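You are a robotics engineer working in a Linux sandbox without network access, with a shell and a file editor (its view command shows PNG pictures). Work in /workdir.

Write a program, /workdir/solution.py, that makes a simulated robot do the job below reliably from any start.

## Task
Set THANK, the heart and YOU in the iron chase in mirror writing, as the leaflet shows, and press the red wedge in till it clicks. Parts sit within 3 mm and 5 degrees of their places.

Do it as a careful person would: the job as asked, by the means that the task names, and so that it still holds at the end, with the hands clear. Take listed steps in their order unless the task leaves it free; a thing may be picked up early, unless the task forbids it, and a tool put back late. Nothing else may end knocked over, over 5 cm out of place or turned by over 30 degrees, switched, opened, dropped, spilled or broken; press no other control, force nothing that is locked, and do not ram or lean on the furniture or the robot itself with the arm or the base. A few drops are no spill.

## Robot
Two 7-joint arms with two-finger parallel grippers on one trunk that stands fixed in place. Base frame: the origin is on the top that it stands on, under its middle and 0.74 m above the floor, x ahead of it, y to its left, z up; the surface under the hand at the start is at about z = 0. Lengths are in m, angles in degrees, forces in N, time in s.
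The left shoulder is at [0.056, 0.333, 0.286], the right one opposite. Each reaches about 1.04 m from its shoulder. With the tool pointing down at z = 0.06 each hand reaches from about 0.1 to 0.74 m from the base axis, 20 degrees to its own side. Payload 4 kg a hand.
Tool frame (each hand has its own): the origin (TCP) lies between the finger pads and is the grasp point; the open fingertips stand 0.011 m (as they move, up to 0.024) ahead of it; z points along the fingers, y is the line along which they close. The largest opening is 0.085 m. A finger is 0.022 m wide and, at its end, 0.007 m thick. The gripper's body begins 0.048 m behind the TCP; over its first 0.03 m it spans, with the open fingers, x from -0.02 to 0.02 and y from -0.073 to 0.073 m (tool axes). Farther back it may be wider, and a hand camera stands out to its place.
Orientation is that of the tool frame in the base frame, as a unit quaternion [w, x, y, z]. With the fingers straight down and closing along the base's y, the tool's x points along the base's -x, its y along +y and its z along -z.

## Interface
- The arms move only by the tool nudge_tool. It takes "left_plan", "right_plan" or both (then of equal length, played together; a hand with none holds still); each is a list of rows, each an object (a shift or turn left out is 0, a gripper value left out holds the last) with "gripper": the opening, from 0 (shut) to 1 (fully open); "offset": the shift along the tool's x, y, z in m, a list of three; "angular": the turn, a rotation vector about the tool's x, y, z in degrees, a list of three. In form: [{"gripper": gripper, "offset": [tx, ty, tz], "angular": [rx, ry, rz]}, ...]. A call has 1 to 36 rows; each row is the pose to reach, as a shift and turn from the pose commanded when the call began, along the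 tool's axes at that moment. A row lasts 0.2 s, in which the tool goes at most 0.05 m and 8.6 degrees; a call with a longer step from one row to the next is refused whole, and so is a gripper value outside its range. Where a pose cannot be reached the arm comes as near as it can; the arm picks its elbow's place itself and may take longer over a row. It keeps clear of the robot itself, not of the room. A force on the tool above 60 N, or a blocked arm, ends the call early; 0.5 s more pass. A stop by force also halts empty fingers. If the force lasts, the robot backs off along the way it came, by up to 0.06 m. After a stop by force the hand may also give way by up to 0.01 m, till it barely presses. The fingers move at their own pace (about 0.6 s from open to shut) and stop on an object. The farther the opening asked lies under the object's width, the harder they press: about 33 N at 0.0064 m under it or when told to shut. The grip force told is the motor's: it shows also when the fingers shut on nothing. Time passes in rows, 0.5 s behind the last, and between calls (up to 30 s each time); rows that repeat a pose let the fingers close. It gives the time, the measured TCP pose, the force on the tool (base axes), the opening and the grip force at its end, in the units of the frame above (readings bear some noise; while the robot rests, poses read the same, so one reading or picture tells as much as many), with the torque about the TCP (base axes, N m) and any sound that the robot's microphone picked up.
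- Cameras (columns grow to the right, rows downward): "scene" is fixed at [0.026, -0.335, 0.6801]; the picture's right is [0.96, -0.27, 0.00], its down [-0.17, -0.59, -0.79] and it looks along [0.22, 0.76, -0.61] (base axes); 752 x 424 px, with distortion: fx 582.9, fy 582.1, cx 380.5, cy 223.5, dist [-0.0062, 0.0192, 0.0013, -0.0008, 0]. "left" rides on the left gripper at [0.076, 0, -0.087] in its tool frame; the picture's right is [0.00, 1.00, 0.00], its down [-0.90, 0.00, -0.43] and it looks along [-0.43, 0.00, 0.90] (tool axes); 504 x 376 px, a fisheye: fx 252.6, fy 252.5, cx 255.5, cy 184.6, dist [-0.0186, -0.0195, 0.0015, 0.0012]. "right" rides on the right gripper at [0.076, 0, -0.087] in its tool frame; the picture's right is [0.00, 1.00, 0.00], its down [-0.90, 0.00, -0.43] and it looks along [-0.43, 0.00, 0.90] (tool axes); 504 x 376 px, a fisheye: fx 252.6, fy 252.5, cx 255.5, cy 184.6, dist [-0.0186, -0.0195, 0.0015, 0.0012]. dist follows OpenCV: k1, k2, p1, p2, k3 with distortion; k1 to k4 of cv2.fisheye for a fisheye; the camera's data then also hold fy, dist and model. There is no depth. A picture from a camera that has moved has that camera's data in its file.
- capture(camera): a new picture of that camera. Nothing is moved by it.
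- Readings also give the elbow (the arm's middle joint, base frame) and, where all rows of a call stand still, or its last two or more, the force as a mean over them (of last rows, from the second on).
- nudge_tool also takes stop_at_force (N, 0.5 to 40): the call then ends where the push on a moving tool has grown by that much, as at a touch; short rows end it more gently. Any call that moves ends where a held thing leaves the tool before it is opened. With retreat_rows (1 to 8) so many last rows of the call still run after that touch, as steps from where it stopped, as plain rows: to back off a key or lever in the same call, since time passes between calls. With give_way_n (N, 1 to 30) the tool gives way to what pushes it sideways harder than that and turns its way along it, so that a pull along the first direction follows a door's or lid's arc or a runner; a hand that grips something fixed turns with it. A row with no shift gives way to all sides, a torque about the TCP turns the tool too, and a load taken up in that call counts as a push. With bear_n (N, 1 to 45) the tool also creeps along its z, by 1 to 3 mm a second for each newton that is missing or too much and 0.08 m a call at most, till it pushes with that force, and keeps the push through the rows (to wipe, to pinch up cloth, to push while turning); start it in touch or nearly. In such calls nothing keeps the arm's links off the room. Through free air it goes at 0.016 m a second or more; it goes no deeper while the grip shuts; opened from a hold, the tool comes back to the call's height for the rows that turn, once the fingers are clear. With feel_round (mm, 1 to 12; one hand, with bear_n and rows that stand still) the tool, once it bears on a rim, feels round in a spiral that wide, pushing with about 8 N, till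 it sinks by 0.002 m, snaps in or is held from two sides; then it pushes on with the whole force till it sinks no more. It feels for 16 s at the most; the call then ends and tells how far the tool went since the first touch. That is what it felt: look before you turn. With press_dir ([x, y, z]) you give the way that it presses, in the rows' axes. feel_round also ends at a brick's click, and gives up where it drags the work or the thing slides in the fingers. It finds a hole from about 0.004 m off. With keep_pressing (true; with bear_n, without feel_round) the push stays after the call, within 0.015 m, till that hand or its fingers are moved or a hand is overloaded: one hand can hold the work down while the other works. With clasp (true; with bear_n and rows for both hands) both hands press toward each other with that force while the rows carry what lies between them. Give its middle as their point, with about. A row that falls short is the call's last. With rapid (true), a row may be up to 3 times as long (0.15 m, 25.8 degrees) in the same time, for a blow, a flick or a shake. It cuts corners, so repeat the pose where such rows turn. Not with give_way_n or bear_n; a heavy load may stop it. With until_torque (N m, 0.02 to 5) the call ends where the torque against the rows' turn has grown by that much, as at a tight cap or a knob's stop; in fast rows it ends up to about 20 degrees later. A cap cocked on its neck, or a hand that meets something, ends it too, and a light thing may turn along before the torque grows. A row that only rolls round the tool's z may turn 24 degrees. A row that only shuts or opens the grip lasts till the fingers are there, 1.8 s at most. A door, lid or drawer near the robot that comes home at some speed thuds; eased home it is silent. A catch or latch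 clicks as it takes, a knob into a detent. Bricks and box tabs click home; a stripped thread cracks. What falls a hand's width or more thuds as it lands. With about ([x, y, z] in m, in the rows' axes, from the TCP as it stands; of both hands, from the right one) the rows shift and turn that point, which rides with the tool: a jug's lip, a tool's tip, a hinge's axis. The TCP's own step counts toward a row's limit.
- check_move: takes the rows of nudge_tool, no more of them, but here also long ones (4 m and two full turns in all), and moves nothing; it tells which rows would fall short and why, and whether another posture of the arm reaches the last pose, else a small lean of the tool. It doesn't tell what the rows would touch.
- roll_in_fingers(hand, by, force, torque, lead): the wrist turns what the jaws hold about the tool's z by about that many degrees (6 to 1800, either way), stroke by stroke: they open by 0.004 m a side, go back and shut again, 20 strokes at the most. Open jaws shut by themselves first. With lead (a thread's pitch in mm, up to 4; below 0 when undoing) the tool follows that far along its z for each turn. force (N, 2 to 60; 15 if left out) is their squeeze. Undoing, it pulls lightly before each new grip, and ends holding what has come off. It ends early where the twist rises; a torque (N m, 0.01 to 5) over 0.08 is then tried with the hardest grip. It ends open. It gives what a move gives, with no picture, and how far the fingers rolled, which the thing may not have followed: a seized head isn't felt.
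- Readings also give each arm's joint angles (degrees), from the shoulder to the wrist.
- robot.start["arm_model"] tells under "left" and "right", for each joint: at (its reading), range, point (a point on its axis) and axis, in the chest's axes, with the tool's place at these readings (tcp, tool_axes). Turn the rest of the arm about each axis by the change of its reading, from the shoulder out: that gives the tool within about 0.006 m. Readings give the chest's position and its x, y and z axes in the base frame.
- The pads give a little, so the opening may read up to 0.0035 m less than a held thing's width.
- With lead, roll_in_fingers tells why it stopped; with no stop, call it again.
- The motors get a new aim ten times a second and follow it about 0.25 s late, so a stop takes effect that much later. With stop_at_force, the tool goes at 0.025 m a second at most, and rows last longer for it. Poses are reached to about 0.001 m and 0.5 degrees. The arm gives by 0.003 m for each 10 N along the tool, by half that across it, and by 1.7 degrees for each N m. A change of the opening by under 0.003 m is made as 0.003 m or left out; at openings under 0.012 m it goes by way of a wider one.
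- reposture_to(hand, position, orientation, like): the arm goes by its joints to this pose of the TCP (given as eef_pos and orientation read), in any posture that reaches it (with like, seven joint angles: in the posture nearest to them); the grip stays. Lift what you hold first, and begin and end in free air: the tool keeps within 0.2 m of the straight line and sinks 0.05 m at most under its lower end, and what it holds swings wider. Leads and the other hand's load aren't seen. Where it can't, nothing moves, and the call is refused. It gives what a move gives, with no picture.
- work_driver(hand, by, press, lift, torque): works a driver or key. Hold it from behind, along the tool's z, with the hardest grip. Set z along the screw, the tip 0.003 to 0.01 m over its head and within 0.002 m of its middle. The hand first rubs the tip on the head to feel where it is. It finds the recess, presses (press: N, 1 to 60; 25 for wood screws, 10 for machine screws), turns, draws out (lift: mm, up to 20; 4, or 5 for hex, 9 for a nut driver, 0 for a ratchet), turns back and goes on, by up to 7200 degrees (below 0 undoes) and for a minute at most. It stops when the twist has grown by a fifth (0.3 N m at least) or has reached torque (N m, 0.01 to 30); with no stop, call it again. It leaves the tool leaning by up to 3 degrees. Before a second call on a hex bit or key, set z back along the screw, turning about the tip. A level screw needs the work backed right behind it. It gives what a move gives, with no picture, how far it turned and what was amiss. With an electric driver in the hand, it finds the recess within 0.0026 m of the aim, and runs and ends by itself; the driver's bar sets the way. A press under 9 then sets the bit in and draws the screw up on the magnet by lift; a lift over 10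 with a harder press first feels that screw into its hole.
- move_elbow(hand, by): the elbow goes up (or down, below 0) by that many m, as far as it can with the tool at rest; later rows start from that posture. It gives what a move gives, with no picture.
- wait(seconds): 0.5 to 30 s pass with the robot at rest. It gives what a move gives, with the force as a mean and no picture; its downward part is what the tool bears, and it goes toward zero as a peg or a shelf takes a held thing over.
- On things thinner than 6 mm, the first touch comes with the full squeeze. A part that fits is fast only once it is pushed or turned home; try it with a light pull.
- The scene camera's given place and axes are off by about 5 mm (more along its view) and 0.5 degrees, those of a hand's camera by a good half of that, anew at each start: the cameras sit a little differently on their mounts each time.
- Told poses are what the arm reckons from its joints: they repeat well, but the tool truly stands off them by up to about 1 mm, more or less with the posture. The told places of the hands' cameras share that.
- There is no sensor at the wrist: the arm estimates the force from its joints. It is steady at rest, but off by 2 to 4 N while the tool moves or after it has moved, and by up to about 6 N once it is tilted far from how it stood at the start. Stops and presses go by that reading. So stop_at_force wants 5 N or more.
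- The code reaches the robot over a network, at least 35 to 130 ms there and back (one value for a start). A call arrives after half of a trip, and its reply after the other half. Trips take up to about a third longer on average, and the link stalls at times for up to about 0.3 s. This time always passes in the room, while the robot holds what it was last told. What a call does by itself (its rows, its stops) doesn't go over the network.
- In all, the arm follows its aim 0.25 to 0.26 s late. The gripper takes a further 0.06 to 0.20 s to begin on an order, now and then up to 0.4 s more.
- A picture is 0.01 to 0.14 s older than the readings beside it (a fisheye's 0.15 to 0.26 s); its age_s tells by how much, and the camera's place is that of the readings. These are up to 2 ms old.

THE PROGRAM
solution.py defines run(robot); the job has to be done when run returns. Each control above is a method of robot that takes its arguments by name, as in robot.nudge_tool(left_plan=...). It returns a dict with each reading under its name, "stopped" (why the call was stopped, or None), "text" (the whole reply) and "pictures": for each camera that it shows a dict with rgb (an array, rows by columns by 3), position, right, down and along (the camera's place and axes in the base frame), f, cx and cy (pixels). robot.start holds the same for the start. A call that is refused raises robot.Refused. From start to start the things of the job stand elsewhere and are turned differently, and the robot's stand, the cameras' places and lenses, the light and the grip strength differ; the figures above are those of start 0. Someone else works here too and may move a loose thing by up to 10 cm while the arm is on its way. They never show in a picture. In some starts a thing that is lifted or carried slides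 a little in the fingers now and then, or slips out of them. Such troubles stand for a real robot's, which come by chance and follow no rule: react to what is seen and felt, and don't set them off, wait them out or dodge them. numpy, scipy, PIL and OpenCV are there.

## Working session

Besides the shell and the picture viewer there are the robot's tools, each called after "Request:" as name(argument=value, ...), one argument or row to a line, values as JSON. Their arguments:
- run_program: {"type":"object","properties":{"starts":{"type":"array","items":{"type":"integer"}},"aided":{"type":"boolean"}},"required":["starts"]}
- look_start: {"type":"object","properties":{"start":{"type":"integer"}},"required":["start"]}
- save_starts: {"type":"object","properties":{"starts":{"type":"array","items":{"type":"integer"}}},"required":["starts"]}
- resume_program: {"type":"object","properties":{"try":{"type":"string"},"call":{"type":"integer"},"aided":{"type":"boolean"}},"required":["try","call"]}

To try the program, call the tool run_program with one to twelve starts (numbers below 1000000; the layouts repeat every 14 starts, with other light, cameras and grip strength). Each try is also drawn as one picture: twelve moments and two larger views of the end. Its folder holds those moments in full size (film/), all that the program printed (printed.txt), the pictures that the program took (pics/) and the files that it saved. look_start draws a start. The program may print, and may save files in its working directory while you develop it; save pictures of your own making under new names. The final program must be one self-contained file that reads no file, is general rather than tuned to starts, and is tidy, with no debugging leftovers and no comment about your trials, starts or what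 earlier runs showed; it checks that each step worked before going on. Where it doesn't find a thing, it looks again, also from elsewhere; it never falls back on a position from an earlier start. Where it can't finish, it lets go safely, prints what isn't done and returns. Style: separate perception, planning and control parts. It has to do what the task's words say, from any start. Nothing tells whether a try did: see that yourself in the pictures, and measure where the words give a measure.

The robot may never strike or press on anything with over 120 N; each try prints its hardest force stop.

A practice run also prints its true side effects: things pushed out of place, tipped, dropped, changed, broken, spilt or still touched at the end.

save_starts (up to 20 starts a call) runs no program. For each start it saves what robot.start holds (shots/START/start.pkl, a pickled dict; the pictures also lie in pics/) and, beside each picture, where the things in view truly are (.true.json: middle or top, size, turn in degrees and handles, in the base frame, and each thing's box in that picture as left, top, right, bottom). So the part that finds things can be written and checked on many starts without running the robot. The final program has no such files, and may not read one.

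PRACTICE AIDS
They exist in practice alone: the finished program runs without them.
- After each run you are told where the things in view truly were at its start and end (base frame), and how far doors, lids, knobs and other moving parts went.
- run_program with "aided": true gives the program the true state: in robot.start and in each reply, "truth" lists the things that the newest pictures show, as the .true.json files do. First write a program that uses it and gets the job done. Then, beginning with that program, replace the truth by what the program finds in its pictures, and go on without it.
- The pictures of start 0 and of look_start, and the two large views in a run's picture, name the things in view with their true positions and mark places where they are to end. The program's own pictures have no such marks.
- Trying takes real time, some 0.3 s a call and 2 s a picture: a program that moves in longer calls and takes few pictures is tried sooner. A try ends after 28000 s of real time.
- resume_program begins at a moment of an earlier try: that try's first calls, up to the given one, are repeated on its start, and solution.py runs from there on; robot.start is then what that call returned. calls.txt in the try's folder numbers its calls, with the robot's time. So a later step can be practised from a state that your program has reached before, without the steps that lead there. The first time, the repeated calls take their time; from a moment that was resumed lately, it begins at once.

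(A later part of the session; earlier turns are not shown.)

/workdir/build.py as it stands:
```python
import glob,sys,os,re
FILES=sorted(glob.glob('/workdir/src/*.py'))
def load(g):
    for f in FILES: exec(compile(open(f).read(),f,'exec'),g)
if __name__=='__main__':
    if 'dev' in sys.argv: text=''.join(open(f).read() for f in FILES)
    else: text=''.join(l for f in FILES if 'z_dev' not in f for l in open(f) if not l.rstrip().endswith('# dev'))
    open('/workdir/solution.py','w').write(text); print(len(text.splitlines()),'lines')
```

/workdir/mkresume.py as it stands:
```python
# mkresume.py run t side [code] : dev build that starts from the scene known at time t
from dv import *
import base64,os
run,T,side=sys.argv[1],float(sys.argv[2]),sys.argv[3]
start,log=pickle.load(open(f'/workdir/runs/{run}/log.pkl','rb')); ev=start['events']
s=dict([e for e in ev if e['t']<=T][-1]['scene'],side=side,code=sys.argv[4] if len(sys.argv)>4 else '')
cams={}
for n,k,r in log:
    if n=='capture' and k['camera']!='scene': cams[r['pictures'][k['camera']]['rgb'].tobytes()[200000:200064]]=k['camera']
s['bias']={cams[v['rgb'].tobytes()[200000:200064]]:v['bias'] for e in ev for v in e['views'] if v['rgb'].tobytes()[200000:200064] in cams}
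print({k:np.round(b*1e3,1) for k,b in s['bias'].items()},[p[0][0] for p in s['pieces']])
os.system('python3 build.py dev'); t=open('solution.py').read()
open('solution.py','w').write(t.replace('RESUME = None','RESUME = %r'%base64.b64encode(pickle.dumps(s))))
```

```bash
cd /workdir && export OMP_NUM_THREADS=1 OPENBLAS_NUM_THREADS=1 && grep -n "action\|step:" runs/017_start57/log.txt | tail -14 | cut -c1-170; cat calls.py; cat src/h_grasp.py
```

```text
179:468 step: Y[291.0, -71.0, 23.0] up[-0.0, 1.0, 0.0] y-120 L9 left w22 tilt 45>45 to Y[291.0, -71.0, 20.0] up[0.0, 0.0, 1.0] y-120 L9
187:494 action: --- Y pieces wSEUOTHANKhY?
188:499 action: --- Y pieces wSEUOTHANKhY?
191:501 action: --- Y pieces wSEUOTHANKhY
192:511 step: Y[292.0, -71.0, 20.0] up[-0.0, -0.0, 1.0] y-120 L9 right w28 tilt 0>0 to Y[256.0, 237.0, 26.0] up[0.0, 0.0, 1.0] y-90 L14
203:534 action: --- O pieces wSEUOTHANKhY
204:534 step: O[137.0, 178.0, 12.0] up[0.0, 0.0, 1.0] y-5 L0 right w28 tilt 0>0 to O[256.0, 257.0, 25.0] up[0.0, 0.0, 1.0] y-90 L14
215:562 action: --- U pieces wSEUTHANKhYO
216:565 step: U[201.0, 150.0, 20.0] up[0.0, 0.0, 1.0] y71 L9 right w20 tilt 0>0 to U[246.0, 4.0, 20.0] up[0.0, 0.0, 1.0] y-30 L9
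225:587 action: --- U pieces wSETHANKhYOU
226:589 step: U[244.0, 4.0, 20.0] up[0.0, 0.0, 1.0] y-30 L9 right w28 tilt 0>0 to U[256.0, 279.0, 26.0] up[0.0, 0.0, 1.0] y-90 L14
237:613 action: --- wedge pieces wSETHANKhYOU
249:619 action: --- wedge pieces wSETHANKhYOU
250:619 step: wedge[163.0, 42.0, 19.0] up[0.0, 0.0, 1.0] y173 L9 right w28 tilt 0>0 to wedge[256.0, 298.0, 24.0] up[0.0, 0.0, 1.0] y-90 L14
from dv import *
run,t0,t1=sys.argv[1],float(sys.argv[2]),float(sys.argv[3])
start,log=pickle.load(open(f'/workdir/runs/{run}/log.pkl','rb'))
for i,(n,k,r) in enumerate(log):
    if n=='nudge_tool' and t0<=r['clock']<=t1:
        s='left' if 'left_plan' in k else 'right'; p=rpose(r,s)
        print(i+1,round(r['clock'],1),s[0],len(k[s+'_plan']),{a:np.round(b,2).tolist() for a,b in k.items() if 'plan' not in a},mm(p.p),'z',p.R[:,2].round(2),'y',p.R[:,1].round(1),'F',np.round(r[s+'_ft_force'],1),'T',np.round(r[s+'_ft_torque'],2),'w',mm(r[s+'_gripper_width']),r.get('heard',''),str(r['stopped'] or '')[:int(sys.argv[4]) if len(sys.argv)>4 else 0])
        if 'bear_n' in k and len(sys.argv)>4: print('    ',r['text'][:int(sys.argv[4])].replace('\n',' '))


# ======================================================================================================
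# Planning: where to look, how to grasp and where to put a piece down on its way
# ======================================================================================================

CARRY_HEIGHT = 54 * MM  # of a carried piece's underside
FINGER_ROOM = 12 * MM  # the jaws open by this much more than a piece is wide
SETTING_DEPTH = 8 * MM  # how far down a piece the fingers reach to set it; the rim lies just under that
MOST_TILT = 56 * DEG
LEAST_GAP = 0.5 * MM


def obstacles(scene, piece=None):
    """All that the hand has to keep clear of, but for this piece. Well beyond the board's ends it stays high."""
    pieces = [other.fit.box.grown(0 if scene.is_set(other) else 2 * MM if other.read else 3.5 * MM)
              for other in scene.others(piece)]
    beyond = [span((s * 440, s * 900), (-300, 300), (0, 120)).moved(scene.board) for s in (-1, 1)]
    beyond = [box for box in beyond if piece is None or box.distance(piece.fit.pose.p) > 50 * MM]
    anywhere = Box(scene.board, (*(BOARD_HALF + 40 * MM), 44 * MM))
    work = chase_boxes(scene.chase) + pieces if scene.surveyed else [anywhere]
    return [TABLE, board_box(scene.board), leaflet_box(scene.leaflet).grown(6 * MM), *ROBOT_BOXES, *beyond, *work]


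def survey_stations(board, number):
    """Points that cover the board from right to left, and directions to see them from, which change by number."""
    return [(board.to_world((0.3 - 0.075 * i, (-0.1, 0.06)[(i + number) % 2], 0.02)),
             direction_of(board.yaw + (180, 80, 250, 150)[(i + number // 2) % 4] * DEG, (15, 15, 30)[i % 3] * DEG))
            for i in range(9)]


def next_look(piece):
    """A direction, not tried yet, from which a piece might be read; the wedge's way up shows at its ends."""
    for fit in piece.guesses:
        x, y, normal = fit.pose.R.T
        if not fit.shape.face.size:
            ways = [UP + y, UP - y]
        elif normal[2] > 0.7:
            ways = [normal + 0.45 * aside for aside in (x, -x, y, -y)]
        else:
            ways = [UP + normal]
        for way in ways:
            if way[2] > 0.5 and all(angle_between(way, tried) > 25 * DEG for tried in piece.looks):
                return unit(way)
    return None


@dataclass(eq=False)
class Grasp:
    tool: Pose  # in the piece's frame
    width: float
    cost: float
    sets: bool  # whether the piece can be set in the chase with it


def grasp_of(shape, closing, approach, tip, cost, sets=False):
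    width = round(2 * np.abs(closing) @ shape.half, 4)
    R = np.stack([np.cross(closing, approach), closing, approach], axis=1)
    return Grasp(Pose(tip - approach * tip_advance(width), R), width, cost, sets)


def grasps_round(shape, axes, degrees_apart, extra_cost):
    """Grasps that close along one of the three axes, from all round it and to three depths."""
    for axis, sign, angle in itertools.product(range(3), (-1, 1), np.arange(0, 360, degrees_apart) * DEG):
        approach = turn(axes[axis] * angle) @ axes[axis - 1]
        middle, on_face = shape.middle * (axis != 2), 0.4 * (axis == 2 and shape.face.size > 0)
        for reach, cost in ((4 * MM, 0), (0, 0.08), (-3.5 * MM, 0.25)):
            yield grasp_of(shape, sign * axes[axis], approach, middle + reach * approach, cost + on_face + extra_cost)


@lru_cache(maxsize=None)
def grasps_of(shape):
    """The usual grasps of a shape, with those that leave room for the rim and the neighbour in the chase."""
    grasps, shoulder = list(grasps_round(shape, np.eye(3), 15, 0)), shape.half[2] + 2 * shape.middle[2]
    for sign, tilt, neighbour in itertools.product((-1, 1), np.arange(-18, 25, 6) * DEG, (-1, 1)):
        slope = np.array([math.cos(tilt), 0, -math.sin(tilt)]) * PAD_HALF_WIDTH
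        x = shape.half[0] - 1.2 * MM - slope[0] - max(0, SETTING_DEPTH * math.tan(tilt))
        tip = np.array([neighbour * x, 0, shoulder - SETTING_DEPTH + abs(slope[2])])
        approach = -np.array([neighbour * math.sin(tilt), 0, math.cos(tilt)])
        cost = 0.1 + abs(tilt) * (0.6 if tilt > 0 else 1.5)
        grasps.append(grasp_of(shape, np.array([0, sign, 0]), approach, tip, cost, sets=True))
    return grasps


def tight_grasps(scene, piece):
    """For a piece in a tight spot, the best of more finely spaced grasps, of which some close a little askew."""
    grasps = [grasp for skew, cost in ((0, 0.3), (-14 * DEG, 1), (14 * DEG, 1))
              for grasp in grasps_round(piece.fit.shape, turn(piece.fit.pose.R[2] * skew), 5, cost)]
    costs = grasp_costs(grasps, [piece.fit.pose], obstacles(scene, piece), piece.failures)[0].min(axis=1)
    return [grasps[index] for index in np.argsort(costs)[:30]]


def grasping_parts(width):
    """The open hand with a margin round its far parts, and the shut pads."""
    hand = hand_boxes(width + FINGER_ROOM)
    return hand[:6] + [box.grown(3 * MM) for box in hand[6:]] + gripper_boxes(width)[:2]


def laden_parts(opening, load):
    """The hand and its load, if it has one, as boxes along the tool's axes."""
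    return hand_boxes(opening) + ([Box(Pose(load.pose.p), np.abs(load.pose.R) @ load.shape.half)] if load else [])


def grasp_costs(grasps, places, things, failures):
    """What each grasp costs each arm at each of some places close together; infinite where it can't be made."""
    (p, R), (offset, turned) = stacked(places), stacked([grasp.tool for grasp in grasps])
    things = [box for box in things if box.distance(p[0]) < 0.21 or box.corners()[:, 2].max() > 60 * MM]
    p, R = p[:, None] + np.einsum("pij,gj->pgi", R, offset), R[:, None] @ turned
    tilt, widths = np.arccos(np.clip(-R[..., 2, 2], -1, 1)), np.array([grasp.width for grasp in grasps])
    costs = np.full((*tilt.shape, len(SIDES)), np.inf)
    for width in np.unique(widths):
        which = (tilt < MOST_TILT) & (widths == width)
        gap = clearance(p[which], R[which], grasping_parts(width), things)
        cost = np.where(gap > LEAST_GAP, 0.5 * ramp(-gap, -5 * MM, 0), np.inf) + 0.4 * ramp(tilt[which], 0.2, 1)
        costs[which] = cost[:, None] + np.stack([np.maximum(strain(side, p[which], R[which]), strain(
            side, p[which] + UP * 45 * MM, R[which])) for side in SIDES], axis=1)
    for tool in failures:
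        costs[(np.linalg.norm(p - tool.p, axis=-1) < 8 * MM) & (np.linalg.norm(R - tool.R, axis=(-2, -1)) < 0.25)] += 1
    return costs + np.array([grasp.cost for grasp in grasps])[:, None]


def free_spots(scene, piece):
    """A few points on the mat, well apart, with the most room round them."""
    points = ground_grid(scene.board.shifted(UP * BOARD_TOP), BOARD_HALF - 30 * MM, 15 * MM).reshape(-1, 3)
    low = [other.fit.box for other in scene.others(piece)] + chase_boxes(scene.chase)
    tall = ROBOT_BOXES + [leaflet_box(scene.leaflet)]
    room = np.min([box.distance(points) for box in low] + [0.6 * box.distance(points) for box in tall], axis=0)
    away = np.linalg.norm(points - piece.fit.pose.p, axis=1)
    room = np.where(room > 30 * MM, np.minimum(room, 65 * MM) - 0.01 * away, 0)
    spots = []
    while len(spots) < 7 and room.max() > 0:
        spots.append(points[room.argmax()])
        room[np.linalg.norm(points - spots[-1], axis=1) < 85 * MM] = 0
    return spots


@dataclass
class Step:
    side: str
    grasp: Grasp
    place: Fit


class Routes:
    """The ways of getting a piece into its slot: at once, or by putting it down and taking it anew on the way."""

    def __init__(self, scene, piece, more_grasps, may_turn_over=True):
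        self.scene, self.piece, self.may_turn_over = scene, piece, may_turn_over
        self.shape, self.grasps = piece.fit.shape, grasps_of(piece.fit.shape) + more_grasps

    def costs(self, poses, things):
        return grasp_costs(self.grasps, poses, things, self.piece.failures)

    @cached_property
    def slots(self):
        """The piece's poses in its slot, and the costs of setting it so."""
        poses = Fit(self.shape, self.scene.slot(self.shape.name if self.shape.name in LINE else LINE[0])).twins()
        slot = Box(poses[0], self.shape.half)
        things = [box for box in obstacles(self.scene, self.piece) if slot.distance(box.pose.p) > 60 * MM
                  or box.half.max() > 20 * MM]
        neighbour = Box(slot.pose * Pose((slot.half[0] + 10 * MM, 0, 0)), (10 * MM, *slot.half[1:]))
        costs = self.costs(poses, things + [neighbour])
        costs[:, [not grasp.sets for grasp in self.grasps]] = np.inf
        return [Fit(self.shape, pose, level=CHASE_FLOOR) for pose in poses], costs

    @cached_property
    def stages(self):
        """Poses on free spots, and the costs of putting the piece there and of all the moves that are then left."""
        turns = [about_z(yaw * DEG) @ R for R in CUBE_TURNS for yaw in (0, 30, 60)]
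        things, poses, costs = obstacles(self.scene, self.piece), [], [self.slots[1][:0]]
        for spot in free_spots(self.scene, self.piece):
            poses += [laid_flat(self.shape, Pose(spot, R), BOARD_TOP) for R in turns]
            costs.append(self.costs(poses[-len(turns):], things))
        costs, left = np.concatenate(costs), np.full(len(poses), 20.0)
        for _ in range(4):
            onward = np.concatenate([self.slots[1], costs + left[:, None, None]]).min(axis=0)
            left = np.minimum(left, 1 + (costs + onward).min(axis=(1, 2)))
        left += [0.5 * np.linalg.norm(pose.p - self.piece.fit.pose.p) for pose in poses]
        return [Fit(self.shape, pose, level=BOARD_TOP) for pose in poses], costs + left[:, None, None]

    def cheapest_first(self, places, costs):
        for index in np.argsort(costs, axis=None)[:np.isfinite(costs).sum()]:
            place, *rest = np.unravel_index(index, costs.shape)
            if self.may_turn_over or places[place].pose.R[2] @ self.piece.fit.pose.R[2] > 0.7:
                yield places[place], *rest

    def steps(self, may_set):
        """The next steps that there are, those into the slot first."""
        picking = self.costs([self.piece.fit.pose], obstacles(self.scene, self.piece))[0]
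        for kind in ("slots", "stages")[0 if may_set else 1:]:
            places, costs = getattr(self, kind)
            for place, grasp, side in self.cheapest_first(places, costs + picking):
                yield Step(SIDES[side], self.grasps[grasp], place)

    def stages_for(self, step):
        """Free places at which the piece can be put down, once it is held as that step has it."""
        places, costs = self.stages
        for place, in self.cheapest_first(places, costs[:, self.grasps.index(step.grasp), SIDES.index(step.side)]):
            yield place


def in_the_way(scene, piece):
    """The pieces that lie in the piece's slot or where the fingers have to be to set it."""
    slot, earlier = Box(scene.slot(piece.name), piece.fit.shape.half), LINE[:LINE.index(piece.name)]
    return [other for other in scene.others(piece) if not (other.name in earlier and scene.is_set(other))
            and slot.distance(other.fit.pose.to_world(other.fit.shape.skin)).min() < 16 * MM]


def crowding(scene, piece):
    """The loose pieces that may keep the fingers from a piece, the nearest first."""
    gaps = {other: np.linalg.norm(other.fit.pose.p - piece.fit.pose.p) for other in scene.others(piece)}
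    return sorted((other for other in gaps if gaps[other] < 55 * MM and not scene.is_set(other)), key=gaps.get)


def raised(tool, box):
    """The tool pose straight above this one at which a piece held as this box is carried."""
    return tool.shifted(UP * max(CARRY_HEIGHT - box.corners()[:, 2].min(), 35 * MM))


def backed_off(tool):
    """The tool pose from which open fingers slide down over a piece without moving across it."""
    way = unit(UP - tool.R[:, 1] * tool.R[2, 1])
    return tool.shifted(way * 45 * MM)


def pressing_poses(scene, wedge):
    """Arms and tool poses whose shut fingertips stand on the middle of the wedge, the easiest first.
    The tool leans only so that both fingers bear alike."""
    top, options = scene.slot(wedge.name) * Pose((-MM, 0, wedge.fit.shape.half[2])), []
    for tilt, roll in itertools.product(np.arange(-24, 25, 3) * DEG, np.arange(0, 360, 30) * DEG):
        R = top.R @ about_z(roll) @ turn((0, tilt, 0)) @ TOOL_DOWN
        corners = CORNERS * (PAD_HALF_WIDTH, 7 * MM, 0) @ R.T + tip_advance(0) * R[:, 2]
        tool = Pose(top.p - corners[corners[:, 2] < corners[:, 2].min() + 0.1 * MM].mean(axis=0), R)
        if clearance(*stacked([tool]), hand_boxes(0), obstacles(scene, wedge))[0] > 2 * MM:
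            options += [(float(strain(side, tool.p, tool.R)) + abs(tilt), side, tool) for side in SIDES]
    return [(side, tool) for cost, side, tool in sorted(options, key=lambda option: option[0]) if cost < np.inf]
```

```bash
cd /workdir && export OMP_NUM_THREADS=1 OPENBLAS_NUM_THREADS=1 && sed -n 220,230p runs/017_start57/log.txt | cut -c1-150; awk '$2>580 && $2<592' runs/017_start57/calls.txt; python3 mkresume.py 017_start57 587 right "
old=Scene.measure_chase
def once(self, views, old=old):
    Scene.measure_chase=old
    return False
Scene.measure_chase=once
job.proofread=False
job.surveys=1
"
```

```text
580 hold: U best[-1.5, -0.0, -0.0] ratio 7.49 firm 9
584 stopped: right [-0.6, 0.4, 2.7] F[-0.5, 0.3, 0.7] stopped in row 10 (right hand): the force on the tool changed by as much as was asked; the comma
584 touch: err[-0.6, 0.4, 0.7] a0.6 F[-0.5, 0.3, 0.7] [] 
587 confirm: U d[-0.1, -1.5, 0.0] r[0.0, 0.0, 0.2] miss0.05 vis0.97
587 identify: U[244.0, 4.0, 20.0] up[-0.0, -0.0, 1.0] y-30 L9 n1 miss0.05 rival O 3.08
587 action: --- U pieces wSETHANKhYOU
589 step: U[244.0, 4.0, 20.0] up[0.0, 0.0, 1.0] y-30 L9 right w28 tilt 0>0 to U[256.0, 279.0, 26.0] up[0.0, 0.0, 1.0] y-90 L14
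592 confirm: U d[0.2, 0.5, -0.0] r[0.0, 0.0, 0.1] miss0.03 vis0.95
592 identify: U[245.0, 4.0, 20.0] up[-0.0, -0.0, 1.0] y-30 L9 n2 miss0.05 rival O 2.96
599 picked: U err[-0.1, 0.3, 0.2] short1.1 w28.0
603 hold: U best[-3.0, -0.0, 2.0] ratio 2.85 firm 36
406 580.8 s nudge_tool
407 583.6 s nudge_tool
408 584.6 s nudge_tool
409 585.6 s nudge_tool
410 587.0 s nudge_tool
411 587.0 s capture
412 588.6 s nudge_tool
413 588.7 s check_move
414 588.8 s check_move
2169 lines
{'right': array([ 0.1,  1.5,  2.9, -4.8, -1.7, -2. ,  0.1,  0.5,  0.3]), 'left': array([ 2.1,  2.5, -4.1,  1.1,  2.1,  1.7, -0.1, -0.5,  0.3])} ['wedge', 'S', 'E', 'T', 'H', 'A', 'N', 'K', 'heart', 'Y', 'O', 'U']
```

Request:
resume_program(
  try="017_start57",
  call=411,
)

```text
start 57: the program ran to its end; ended at 741 s after 117 calls; force stops 0; side effects: none; picture: runs/019_start57/film.png
truly, at the start (base frame, m): letter t block middle [0.233, -0.053, 0.021], turned -177.0 degrees; letter h block middle [0.216, 0.032, 0.021], turned -9.0 degrees; letter a block middle [0.136, -0.009, 0.012], turned 122.0 degrees; letter n block middle [0.129, 0.335, 0.011], turned -51.0 degrees; letter k block middle [0.254, 0.346, 0.021], turned -91.0 degrees; heart block middle [0.333, 0.284, 0.021], turned 132.0 degrees; letter y block middle [0.133, 0.281, 0.014], turned -100.0 degrees; letter o block middle [0.137, 0.178, 0.012], turned -4.0 degrees; letter u block middle [0.201, 0.15, 0.021], turned 71.0 degrees; locking wedge middle [0.162, 0.042, 0.019], turned -9.0 degrees; wood type leaflet middle [0.5, 0.2, 0.133], turned -90.0 degrees; letter s block middle [0.326, 0.015, 0.021], turned -87.0 degrees; letter e block middle [0.261, 0.455, 0.021], turned -2.0 degrees; pebble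 middle [0.722, 0.681, 0.199], turned -150.0 degrees; pebble middle [0.722, 0.68, 0.182], turned 140.0 degrees; crystal middle [0.754, 0.531, 0.18], turned -126.0 degrees
truly, at the end (base frame, m): letter t block middle [0.256, 0.102, 0.026], turned -90.0 degrees; letter h block middle [0.255, 0.122, 0.026], turned 90.0 degrees; letter a block middle [0.256, 0.144, 0.026], turned -90.0 degrees; letter n block middle [0.256, 0.167, 0.026], turned -90.0 degrees; letter k block middle [0.255, 0.188, 0.026], turned -90.0 degrees; heart block middle [0.255, 0.212, 0.026], turned -90.0 degrees; letter y block middle [0.255, 0.236, 0.026], turned -90.0 degrees; letter o block middle [0.255, 0.258, 0.026], turned -90.0 degrees; letter u block middle [0.255, 0.278, 0.026], turned -90.0 degrees; locking wedge middle [0.256, 0.298, 0.024], turned 90.0 degrees; yellow rainbow t-shirt middle [0.294, -0.349, 0.033], its own corners (two of the hem, then the upper outer ends) [[0.228, -0.352, 0.002], [0.284, -0.354, 0.001], [0.322, -0.447, 0.001], [0.236, -0.271, 0.006]], the middle of its top edge [0.377, -0.355, 0.002], 20% lying open; letter e block middle [0.261, 0.455, 0.021], turned -2.0 degrees; letter s block middle [0.326, 0.015, 0.021], turned -87.0 degrees
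Going on after a mishap: the chase isn't where it was.
The line is set and the wedge has clicked in.
```

```bash
cd /workdir && cut -c1-170 runs/019_start57/log.txt | grep -v "identify" | head -70; python3 build.py dev
```

```text
587 action: --- U pieces wSETHANKhYOU
588 step: U[244.0, 4.0, 20.0] up[-0.0, -0.0, 1.0] y-30 L9 right w28 tilt 0>0 to U[256.0, 279.0, 26.0] up[0.0, 0.0, 1.0] y-90 L14
592 confirm: U d[0.1, 0.2, 0.0] r[0.0, 0.0, -1.4] miss0.04 vis0.95
598 picked: U err[0.6, -0.1, -0.1] short0.6 w28.0
602 hold: U best[-3.0, -0.0, 4.0] ratio 2.93 firm 32
642 hold: U best[-3.0, 0.0, 4.0] ratio 4.31 firm 31
645 touch: err[-0.2, -0.4, -0.5] a0.2 F[-0.9, -0.2, 1.9] [] 
649 confirm: U d[-0.0, -0.9, 0.0] r[-0.0, 0.0, 0.7] miss0.05 vis0.95
649 action: --- U pieces THANKhYOwSEU
649 step: U[245.0, 4.0, 20.0] up[-0.0, 0.0, 1.0] y-60 L9 right w28 tilt 0>0 to U[256.0, 277.0, 25.0] up[0.0, 0.0, 1.0] y-90 L14
651 confirm: U d[0.0, 0.0, 0.0] r[0.0, 0.0, 0.0] miss0.04 vis0.95
657 picked: U err[-0.4, 0.6, 1.0] short1.2 w28.0
661 hold: U best[-3.0, 0.0, 4.0] ratio 2.70 firm 31
661 chase: d[-0.1, -0.2, 0.0] r[0.0, 0.0, 0.2] share0.94
665 over rim: err[-0.1, -0.1, 0.3] a0.4 F[-2.0, 0.0, -2.4] [] 
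666 entry: err[0.4, -0.4, 0.9] a0.4 F[-0.7, -0.7, 0.1] [0.0, 0.0025] 
667 slid: err[0.3, 1.2, 0.9] a0.3 F[0.6, 0.7, -1.3] [] 
671 confirm: U d[1.3, -0.4, 0.0] r[0.0, 0.0, -3.2] miss0.06 vis0.92
671 action: --- wedge pieces THANKhYOwSEU
677 chase: d[-0.6, 0.4, 0.0] r[0.0, 0.0, -0.0] share0.82
677 line: T[-0.0, -0.3] H[0.8, -0.1] A[1.0, 0.3] N[1.0, -0.1] K[1.1, -0.1] heart[1.3, -0.3] Y[1.5, -0.0] O[0.7, -0.1] wedge[256.5, -94.0] U[0.7, -0.3]
677 action: --- wedge pieces THANKhYOwSEU
677 step: wedge[162.0, 41.0, 19.0] up[0.0, 0.0, 1.0] y170 L9 right w28 tilt 0>0 to wedge[256.0, 298.0, 24.0] up[0.0, 0.0, 1.0] y-90 L14
685 confirm: wedge d[1.3, -0.2, 0.0] r[0.0, 0.0, -2.1] miss0.04 vis0.77
692 picked: wedge err[0.5, 0.5, -0.7] short0.6 w28.0
697 hold: wedge best[-6.0, -0.0, 12.0] ratio 1.05 firm 76
697 chase: d[0.6, -0.3, 0.0] r[0.0, 0.0, 0.0] share0.91
701 over rim: err[0.2, -0.2, 0.0] a0.4 F[-0.4, 0.3, -1.0] [] 
702 entry: err[-0.0, -0.2, 0.6] a0.4 F[1.2, 0.7, 1.4] [0.0, 0.0] 
705 unseen: wedge[256.0, 297.0, 24.0] up[0.0, -0.0, 1.0] y-90 L14
714 on wedge: err[-0.1, 1.3, 2.2] a0.3 F[0.2, 0.2, 1.8] [] 
714 pressed: err[-0.1, 1.3, 2.2] a0.3 F[0.2, 0.2, 1.8] [0.3, -1.1, 3.4] 
715 pressed: err[-0.0, 1.1, 2.1] a0.1 F[-0.4, 0.9, 2.8] [-0.3, -0.4, 4.4] 
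716 pressed: err[0.2, 0.3, 2.2] a0.3 F[0.1, 1.8, 4.4] [0.2, 0.5, 6.0] 
717 pressed: err[0.2, 0.3, 2.1] a0.3 F[0.7, 1.2, 5.8] [0.8, -0.1, 7.4] 
718 pressed: err[0.3, 0.3, 2.1] a0.3 F[0.0, 1.4, 6.9] [0.1, 0.1, 8.5] 
719 pressed: err[0.3, 0.6, 2.1] a0.3 F[0.4, 0.1, 8.6] [0.5, -1.2, 10.2] 
720 pressed: err[0.4, 0.4, 2.0] a0.5 F[0.5, 0.7, 10.4] [0.6, -0.6, 12.0] 
721 pressed: err[0.3, 0.2, 2.0] a0.5 F[1.0, 1.6, 11.6] [1.1, 0.3, 13.2] 
722 pressed: err[0.2, 0.8, 0.8] a0.7 F[0.9, 2.3, 11.3] [1.0, 1.0, 12.9] snap
731 chase: d[0.5, 0.2, 0.0] r[0.0, 0.0, 0.0] share0.79
731 line: T[-0.7, 0.1] H[-0.1, -0.1] A[0.3, 0.4] N[0.3, 0.1] K[0.4, -0.0] heart[0.5, -0.1] Y[0.5, -0.0] O[-0.3, -0.0] U[-0.2, -0.2] wedge[0.2, 0.1]
2169 lines
```

Request:
run_program(
  starts=[70,71,72,73,74,75,76,77],
)

```text
start 70: the program ran to its end; ended at 831 s after 555 calls; force stops 0; side effects: none; picture: runs/020_start70/film.png
truly, at the start (base frame, m): letter t block middle [0.258, -0.004, 0.021], turned 74.0 degrees; letter h block middle [0.144, 0.192, 0.017], turned 111.0 degrees; letter a block middle [0.2, 0.304, 0.021], turned 112.0 degrees; letter n block middle [0.178, 0.461, 0.021], turned -108.0 degrees; letter k block middle [0.391, 0.551, 0.021], turned 169.0 degrees; heart block middle [0.338, 0.459, 0.021], turned 90.0 degrees; letter y block middle [0.272, 0.605, 0.021], turned 177.0 degrees; letter o block middle [0.17, 0.596, 0.021], turned -140.0 degrees; letter u block middle [0.23, 0.119, 0.021], turned 14.0 degrees; locking wedge middle [0.142, 0.136, 0.015], turned 114.0 degrees; letter s block middle [0.326, 0.115, 0.021], turned -87.0 degrees; letter e block middle [0.261, 0.555, 0.021], turned -2.0 degrees; crystal middle [0.753, 0.631,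 0.18], turned -126.0 degrees; pebble middle [0.722, 0.781, 0.199], turned -150.0 degrees; pebble middle [0.722, 0.78, 0.182], turned 140.0 degrees; crystal middle [0.756, 0.556, 0.17], turned -65.0 degrees
truly, at the end (base frame, m): letter t block middle [0.257, 0.202, 0.026], turned -90.0 degrees; letter h block middle [0.257, 0.223, 0.026], turned -90.0 degrees; letter a block middle [0.257, 0.245, 0.026], turned -90.0 degrees; letter n block middle [0.256, 0.267, 0.026], turned 90.0 degrees; letter k block middle [0.257, 0.289, 0.026], turned -90.0 degrees; heart block middle [0.257, 0.312, 0.026], turned -90.0 degrees; letter y block middle [0.257, 0.337, 0.026], turned -90.0 degrees; letter o block middle [0.257, 0.358, 0.026], turned 90.0 degrees; letter u block middle [0.257, 0.379, 0.026], turned -90.0 degrees; locking wedge middle [0.256, 0.398, 0.024], turned -89.0 degrees; yellow rainbow t-shirt middle [0.294, -0.249, 0.033], its own corners (two of the hem, then the upper outer ends) [[0.228, -0.252, 0.002], [0.284, -0.254, 0.001], [0.322, -0.347, 0.001], [0.237, -0.171, 0.006]], the middle of its top edge [0.377, -0.255, 0.002], 20% lying open; letter e block middle [0.261, 0.555, 0.021], turned -2.0 degrees; iron chase middle [0.256, 0.3, 0.017], turned -90.0 degrees; wood type project board middle [0.276, 0.3, 0.005], turned -90.0 degrees
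Going on after a mishap: H slipped out of the fingers.
The line is set and the wedge has clicked in.

start 71: the program ran to its end; ended at 762 s after 536 calls; force stops 0; side effects: none; picture: runs/020_start71/film.png
truly, at the start (base frame, m): letter t block middle [0.233, -0.053, 0.021], turned -177.0 degrees; letter h block middle [0.216, 0.032, 0.021], turned -9.0 degrees; letter a block middle [0.136, -0.009, 0.012], turned 122.0 degrees; letter n block middle [0.129, 0.335, 0.011], turned -51.0 degrees; letter k block middle [0.254, 0.346, 0.021], turned -91.0 degrees; heart block middle [0.333, 0.284, 0.021], turned 132.0 degrees; letter y block middle [0.133, 0.281, 0.014], turned -100.0 degrees; letter o block middle [0.137, 0.178, 0.012], turned -4.0 degrees; letter u block middle [0.201, 0.15, 0.021], turned 71.0 degrees; locking wedge middle [0.162, 0.042, 0.019], turned -9.0 degrees; letter e block middle [0.261, 0.455, 0.021], turned -2.0 degrees; wood type leaflet middle [0.5, 0.2, 0.133], turned -90.0 degrees; crystal middle [0.754, 0.531, 0.18], turned -126.0 degrees; letter s block middle [0.326, 0.015, 0.021], turned -87.0 degrees; crystal middle [0.757, 0.341, 0.167], turned -157.0 degrees; pebble middle [0.722, 0.681, 0.199], turned -150.0 degrees
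truly, at the end (base frame, m): letter t block middle [0.256, 0.102, 0.026], turned -90.0 degrees; letter h block middle [0.256, 0.122, 0.026], turned 90.0 degrees; letter a block middle [0.256, 0.145, 0.026], turned -90.0 degrees; letter n block middle [0.256, 0.167, 0.026], turned 90.0 degrees; letter k block middle [0.256, 0.189, 0.026], turned -90.0 degrees; heart block middle [0.256, 0.212, 0.026], turned -90.0 degrees; letter y block middle [0.256, 0.237, 0.026], turned -90.0 degrees; letter o block middle [0.256, 0.258, 0.026], turned -90.0 degrees; letter u block middle [0.256, 0.279, 0.026], turned -90.0 degrees; locking wedge middle [0.256, 0.298, 0.024], turned 90.0 degrees; yellow rainbow t-shirt middle [0.294, -0.349, 0.033], its own corners (two of the hem, then the upper outer ends) [[0.228, -0.352, 0.002], [0.284, -0.354, 0.001], [0.322, -0.447, 0.001], [0.236, -0.271, 0.006]], the middle of its top edge [0.377, -0.355, 0.002], 20% lying open; letter e block middle [0.261, 0.455, 0.021], turned -2.0 degrees; letter s block middle [0.326, 0.015, 0.021], turned -87.0 degrees
Going on after a mishap: T slipped out of the fingers.
The line is set and the wedge has clicked in.

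start 72: the program ran to its end; ended at 592 s after 414 calls; force stops 0; side effects: none; picture: runs/020_start72/film.png
truly, at the start (base frame, m): letter t block middle [0.245, 0.01, 0.021], turned 158.0 degrees; letter h block middle [0.273, 0.08, 0.021], turned 77.0 degrees; letter a block middle [0.314, 0.3, 0.021], turned -137.0 degrees; letter n block middle [0.209, 0.539, 0.021], turned 10.0 degrees; letter k block middle [0.166, 0.571, 0.021], turned -96.0 degrees; heart block middle [0.329, 0.372, 0.021], turned -153.0 degrees; letter y block middle [0.199, 0.255, 0.021], turned 81.0 degrees; letter o block middle [0.135, 0.474, 0.01], turned -158.0 degrees; letter u block middle [0.31, 0.002, 0.021], turned 135.0 degrees; locking wedge middle [0.196, 0.193, 0.019], turned -143.0 degrees; letter s block middle [0.326, 0.115, 0.021], turned -87.0 degrees; wood type leaflet middle [0.5, 0.3, 0.133], turned -90.0 degrees; letter e block middle [0.261, 0.555, 0.021], turned -2.0 degrees; wood type project board middle [0.276, 0.3, 0.005], turned -90.0 degrees; iron chase middle [0.256, 0.3, 0.017], turned -90.0 degrees; yellow rainbow t-shirt middle [0.294, -0.249, 0.033], its own corners (two of the hem, then the upper outer ends) [[0.228, -0.252, 0.002], [0.284, -0.254, 0.001], [0.322, -0.347, 0.001], [0.236, -0.171, 0.006]], the middle of its top edge [0.377, -0.255, 0.002], 20% lying open
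truly, at the end (base frame, m): letter t block middle [0.256, 0.202, 0.026], turned -90.0 degrees; letter h block middle [0.256, 0.222, 0.026], turned 90.0 degrees; letter a block middle [0.256, 0.245, 0.026], turned -90.0 degrees; letter n block middle [0.256, 0.267, 0.026], turned -90.0 degrees; letter k block middle [0.256, 0.289, 0.026], turned -90.0 degrees; heart block middle [0.256, 0.312, 0.026], turned -90.0 degrees; letter y block middle [0.256, 0.336, 0.026], turned -90.0 degrees; letter o block middle [0.256, 0.358, 0.026], turned 90.0 degrees; letter u block middle [0.256, 0.378, 0.026], turned -90.0 degrees; locking wedge middle [0.256, 0.398, 0.024], turned -90.0 degrees; yellow rainbow t-shirt middle [0.294, -0.249, 0.033], its own corners (two of the hem, then the upper outer ends) [[0.228, -0.252, 0.002], [0.284, -0.254, 0.001], [0.322, -0.347, 0.001], [0.236, -0.171, 0.006]], the middle of its top edge [0.377, -0.255, 0.002], 20% lying open; letter e block middle [0.261, 0.555, 0.021], turned -2.0 degrees; iron chase middle [0.256, 0.3, 0.017], turned -90.0 degrees; wood type project board middle [0.276, 0.3, 0.005], turned -90.0 degrees
The line is set and the wedge has clicked in.

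start 73: the program ran to its end; ended at 790 s after 553 calls; force stops 0; side effects: none; picture: runs/020_start73/film.png
truly, at the start (base frame, m): letter t block middle [0.217, 0.077, 0.021], turned -33.0 degrees; letter h block middle [0.127, 0.147, 0.014], turned -106.0 degrees; letter a block middle [0.264, 0.089, 0.021], turned -134.0 degrees; letter n block middle [0.284, 0.483, 0.021], turned -132.0 degrees; letter k block middle [0.382, 0.59, 0.021], turned 65.0 degrees; heart block middle [0.342, 0.388, 0.021], turned 89.0 degrees; letter y block middle [0.309, 0.339, 0.021], turned -2.0 degrees; letter o block middle [0.222, 0.585, 0.021], turned 3.0 degrees; letter u block middle [0.391, 0.018, 0.021], turned 142.0 degrees; locking wedge middle [0.19, 0.256, 0.019], turned 22.0 degrees; wood type leaflet middle [0.504, 0.294, 0.133], turned -90.0 degrees; letter s block middle [0.326, 0.115, 0.021], turned -87.0 degrees; crystal middle [0.756, 0.556, 0.17], turned -65.0 degrees; crystal middle [0.757, 0.441, 0.167], turned -157.0 degrees; crystal middle [0.754, 0.631, 0.18], turned -126.0 degrees; letter e block middle [0.261, 0.555, 0.021], turned -2.0 degrees
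truly, at the end (base frame, m): letter t block middle [0.256, 0.202, 0.026], turned -90.0 degrees; letter h block middle [0.256, 0.222, 0.026], turned -90.0 degrees; letter a block middle [0.256, 0.245, 0.026], turned -90.0 degrees; letter n block middle [0.256, 0.267, 0.026], turned -90.0 degrees; letter k block middle [0.256, 0.289, 0.026], turned -90.0 degrees; heart block middle [0.256, 0.312, 0.026], turned -90.0 degrees; letter y block middle [0.256, 0.336, 0.026], turned -90.0 degrees; letter o block middle [0.256, 0.359, 0.026], turned 90.0 degrees; letter u block middle [0.256, 0.379, 0.026], turned -90.0 degrees; locking wedge middle [0.256, 0.398, 0.024], turned -90.0 degrees; yellow rainbow t-shirt middle [0.294, -0.249, 0.033], its own corners (two of the hem, then the upper outer ends) [[0.228, -0.252, 0.002], [0.284, -0.254, 0.001], [0.322, -0.347, 0.001], [0.236, -0.171, 0.006]], the middle of its top edge [0.377, -0.255, 0.002], 20% lying open; letter e block middle [0.261, 0.555, 0.021], turned -2.0 degrees; iron chase middle [0.256, 0.3, 0.017], turned -90.0 degrees; wood type project board middle [0.276, 0.3, 0.005], turned -90.0 degrees
Going on after a mishap: heart slipped out of the fingers.
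Going on after a mishap: wedge slipped out of the fingers.
The line is set and the wedge has clicked in.

start 74: the program ran to its end; ended at 661 s after 457 calls; force stops 0; side effects: none; picture: runs/020_start74/film.png
truly, at the start (base frame, m): letter t block middle [0.219, 0.056, 0.021], turned -63.0 degrees; letter h block middle [0.262, -0.042, 0.011], turned 90.0 degrees; letter a block middle [0.313, 0.19, 0.021], turned -61.0 degrees; letter n block middle [0.145, 0.571, 0.017], turned -131.0 degrees; letter k block middle [0.299, 0.597, 0.021], turned -1.0 degrees; heart block middle [0.324, 0.421, 0.021], turned 174.0 degrees; letter y block middle [0.173, 0.282, 0.021], turned -63.0 degrees; letter o block middle [0.179, 0.521, 0.021], turned 101.0 degrees; letter u block middle [0.348, -0.005, 0.021], turned 149.0 degrees; locking wedge middle [0.261, 0.14, 0.019], turned -83.0 degrees; letter s block middle [0.326, 0.115, 0.021], turned -87.0 degrees; wood type leaflet middle [0.5, 0.3, 0.133], turned -90.0 degrees; letter e block middle [0.261, 0.555, 0.021], turned -2.0 degrees; wood type project board middle [0.276, 0.3, 0.005], turned -90.0 degrees; iron chase middle [0.256, 0.3, 0.017], turned -90.0 degrees; yellow rainbow t-shirt middle [0.294, -0.249, 0.033], its own corners (two of the hem, then the upper outer ends) [[0.228, -0.252, 0.002], [0.284, -0.254, 0.001], [0.322, -0.347, 0.001], [0.236, -0.171, 0.006]], the middle of its top edge [0.377, -0.255, 0.002], 20% lying open
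truly, at the end (base frame, m): letter t block middle [0.257, 0.202, 0.026], turned -90.0 degrees; letter h block middle [0.257, 0.223, 0.026], turned 90.0 degrees; letter a block middle [0.257, 0.245, 0.026], turned -90.0 degrees; letter n block middle [0.256, 0.268, 0.026], turned 90.0 degrees; letter k block middle [0.257, 0.289, 0.026], turned -90.0 degrees; heart block middle [0.257, 0.313, 0.026], turned -90.0 degrees; letter y block middle [0.257, 0.337, 0.026], turned -90.0 degrees; letter o block middle [0.257, 0.359, 0.026], turned 90.0 degrees; letter u block middle [0.257, 0.379, 0.026], turned -90.0 degrees; locking wedge middle [0.257, 0.398, 0.024], turned -90.0 degrees; yellow rainbow t-shirt middle [0.294, -0.249, 0.033], its own corners (two of the hem, then the upper outer ends) [[0.228, -0.252, 0.002], [0.284, -0.254, 0.001], [0.322, -0.347, 0.001], [0.236, -0.171, 0.006]], the middle of its top edge [0.377, -0.255, 0.002], 20% lying open; letter e block middle [0.261, 0.555, 0.021], turned -2.0 degrees; iron chase middle [0.256, 0.3, 0.017], turned -90.0 degrees; wood type project board middle [0.276, 0.3, 0.005], turned -90.0 degrees
The line is set and the wedge has clicked in.

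start 75: the program ran to its end; ended at 271 s after 197 calls; force stops 0; side effects: none; picture: runs/020_start75/film.png
truly, at the start (base frame, m): letter t block middle [0.117, 0.052, 0.012], turned -13.0 degrees; letter h block middle [0.278, 0.071, 0.021], turned 47.0 degrees; letter a block middle [0.368, 0.016, 0.021], turned 15.0 degrees; letter n block middle [0.273, 0.46, 0.021], turned 34.0 degrees; letter k block middle [0.198, 0.595, 0.021], turned 149.0 degrees; heart block middle [0.326, 0.485, 0.021], turned -87.0 degrees; letter y block middle [0.163, 0.323, 0.021], turned 164.0 degrees; letter o block middle [0.171, 0.478, 0.021], turned 24.0 degrees; letter u block middle [0.13, 0.197, 0.01], turned 102.0 degrees; locking wedge middle [0.171, 0.239, 0.019], turned -109.0 degrees; letter s block middle [0.326, 0.115, 0.021], turned -87.0 degrees; letter e block middle [0.261, 0.555, 0.021], turned -2.0 degrees; wood type leaflet middle [0.5, 0.3, 0.133], turned -90.0 degrees; crystal middle [0.756, 0.556, 0.17], turned -65.0 degrees; crystal middle [0.754, 0.631, 0.18], turned -126.0 degrees; yellow rainbow t-shirt middle [0.294, -0.249, 0.033], its own corners (two of the hem, then the upper outer ends) [[0.228, -0.252, 0.002], [0.284, -0.254, 0.001], [0.322, -0.347, 0.001], [0.236, -0.171, 0.006]], the middle of its top edge [0.377, -0.255, 0.002], 20% lying open
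truly, at the end (base frame, m): letter t block middle [0.074, -0.03, 0.012], turned -11.0 degrees; letter h block middle [0.278, 0.071, 0.021], turned 47.0 degrees; letter a block middle [0.368, 0.016, 0.021], turned 15.0 degrees; letter n block middle [0.273, 0.46, 0.021], turned 34.0 degrees; letter k block middle [0.198, 0.595, 0.021], turned 149.0 degrees; heart block middle [0.326, 0.485, 0.021], turned -87.0 degrees; letter y block middle [0.163, 0.323, 0.021], turned 164.0 degrees; letter o block middle [0.171, 0.478, 0.021], turned 24.0 degrees; letter u block middle [0.13, 0.197, 0.01], turned 102.0 degrees; locking wedge middle [0.171, 0.239, 0.019], turned -109.0 degrees; yellow rainbow t-shirt middle [0.294, -0.249, 0.033], its own corners (two of the hem, then the upper outer ends) [[0.228, -0.252, 0.002], [0.284, -0.254, 0.001], [0.322, -0.347, 0.001], [0.236, -0.171, 0.006]], the middle of its top edge [0.377, -0.255, 0.002], 20% lying open; letter e block middle [0.261, 0.555, 0.021], turned -2.0 degrees; iron chase middle [0.256, 0.3, 0.017], turned -90.0 degrees; wood type project board middle [0.276, 0.3, 0.005], turned -90.0 degrees
Stopped because T can't be taken up. Not done: T isn't set, H isn't set, A isn't set, N isn't set, K isn't set, heart isn't set, Y isn't set, O isn't set, U isn't set, wedge isn't set, the wedge hasn't clicked.

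start 76: the program ran to its end; ended at 760 s after 516 calls; force stops 0; side effects: none; picture: runs/020_start76/film.png
truly, at the start (base frame, m): letter t block middle [0.18, -0.043, 0.012], turned 58.0 degrees; letter h block middle [0.21, 0.142, 0.021], turned -98.0 degrees; letter a block middle [0.2, 0.249, 0.021], turned -159.0 degrees; letter n block middle [0.163, 0.448, 0.021], turned 167.0 degrees; letter k block middle [0.135, 0.382, 0.011], turned 38.0 degrees; heart block middle [0.349, 0.416, 0.021], turned -65.0 degrees; letter y block middle [0.242, 0.458, 0.021], turned 41.0 degrees; letter o block middle [0.328, 0.6, 0.021], turned -102.0 degrees; letter u block middle [0.163, 0.156, 0.021], turned 138.0 degrees; locking wedge middle [0.388, 0.0, 0.019], turned -139.0 degrees; letter s block middle [0.326, 0.115, 0.021], turned -87.0 degrees; letter e block middle [0.261, 0.555, 0.021], turned -2.0 degrees; crystal middle [0.754, 0.631, 0.18], turned -126.0 degrees; crystal middle [0.756, 0.556, 0.17], turned -65.0 degrees; pebble middle [0.751, 0.759, 0.198], turned 50.0 degrees; yellow rainbow t-shirt middle [0.294, -0.249, 0.033], its own corners (two of the hem, then the upper outer ends) [[0.228, -0.252, 0.002], [0.284, -0.254, 0.001], [0.322, -0.347, 0.001], [0.236, -0.171, 0.006]], the middle of its top edge [0.377, -0.255, 0.002], 20% lying open
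truly, at the end (base frame, m): letter t block middle [0.256, 0.202, 0.026], turned -90.0 degrees; letter h block middle [0.256, 0.222, 0.026], turned 90.0 degrees; letter a block middle [0.256, 0.245, 0.026], turned -90.0 degrees; letter n block middle [0.256, 0.267, 0.026], turned 90.0 degrees; letter k block middle [0.256, 0.289, 0.026], turned -90.0 degrees; heart block middle [0.256, 0.312, 0.026], turned -90.0 degrees; letter y block middle [0.256, 0.336, 0.026], turned -90.0 degrees; letter o block middle [0.256, 0.358, 0.026], turned -90.0 degrees; letter u block middle [0.256, 0.378, 0.026], turned -90.0 degrees; locking wedge middle [0.256, 0.398, 0.024], turned -90.0 degrees; yellow rainbow t-shirt middle [0.294, -0.249, 0.033], its own corners (two of the hem, then the upper outer ends) [[0.228, -0.252, 0.002], [0.284, -0.254, 0.001], [0.322, -0.347, 0.001], [0.236, -0.171, 0.006]], the middle of its top edge [0.377, -0.255, 0.002], 20% lying open; letter e block middle [0.261, 0.555, 0.021], turned -2.0 degrees; iron chase middle [0.256, 0.3, 0.017], turned -90.0 degrees; wood type project board middle [0.276, 0.3, 0.005], turned -90.0 degrees
Going on after a mishap: K slipped out of the fingers.
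The line is set and the wedge has clicked in.

start 77: the program ran to its end; ended at 860 s after 585 calls; force stops 0; side effects: none; picture: runs/020_start77/film.png
truly, at the start (base frame, m): letter t block middle [0.242, -0.056, 0.021], turned 24.0 degrees; letter h block middle [0.141, 0.173, 0.016], turned 105.0 degrees; letter a block middle [0.129, 0.058, 0.014], turned -81.0 degrees; letter n block middle [0.211, 0.535, 0.011], turned 120.0 degrees; letter k block middle [0.143, 0.232, 0.012], turned -11.0 degrees; heart block middle [0.334, 0.248, 0.021], turned -132.0 degrees; letter y block middle [0.134, 0.298, 0.011], turned -118.0 degrees; letter o block middle [0.201, 0.389, 0.021], turned 136.0 degrees; letter u block middle [0.241, 0.022, 0.021], turned -71.0 degrees; locking wedge middle [0.131, 0.097, 0.009], turned 11.0 degrees; letter s block middle [0.326, 0.015, 0.021], turned -87.0 degrees; letter e block middle [0.261, 0.455, 0.021], turned -2.0 degrees; wood type leaflet middle [0.5, 0.2, 0.133], turned -90.0 degrees; iron chase middle [0.256, 0.2, 0.017], turned -90.0 degrees; wood type project board middle [0.276, 0.2, 0.005], turned -90.0 degrees; crystal middle [0.754, 0.531, 0.18], turned -126.0 degrees
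truly, at the end (base frame, m): letter t block middle [0.256, 0.102, 0.026], turned -90.0 degrees; letter h block middle [0.256, 0.122, 0.026], turned 90.0 degrees; letter a block middle [0.256, 0.145, 0.026], turned -90.0 degrees; letter n block middle [0.256, 0.167, 0.026], turned -90.0 degrees; letter k block middle [0.256, 0.189, 0.026], turned -90.0 degrees; heart block middle [0.256, 0.212, 0.026], turned -90.0 degrees; letter y block middle [0.256, 0.236, 0.026], turned -90.0 degrees; letter o block middle [0.256, 0.258, 0.026], turned 90.0 degrees; letter u block middle [0.256, 0.278, 0.026], turned -90.0 degrees; locking wedge middle [0.256, 0.298, 0.024], turned -90.0 degrees; yellow rainbow t-shirt middle [0.294, -0.349, 0.033], its own corners (two of the hem, then the upper outer ends) [[0.228, -0.352, 0.002], [0.284, -0.354, 0.001], [0.322, -0.447, 0.001], [0.236, -0.271, 0.006]], the middle of its top edge [0.377, -0.355, 0.002], 20% lying open; letter e block middle [0.261, 0.455, 0.021], turned -2.0 degrees; letter s block middle [0.326, 0.015, 0.021], turned -87.0 degrees
The line is set and the wedge has clicked in.
```

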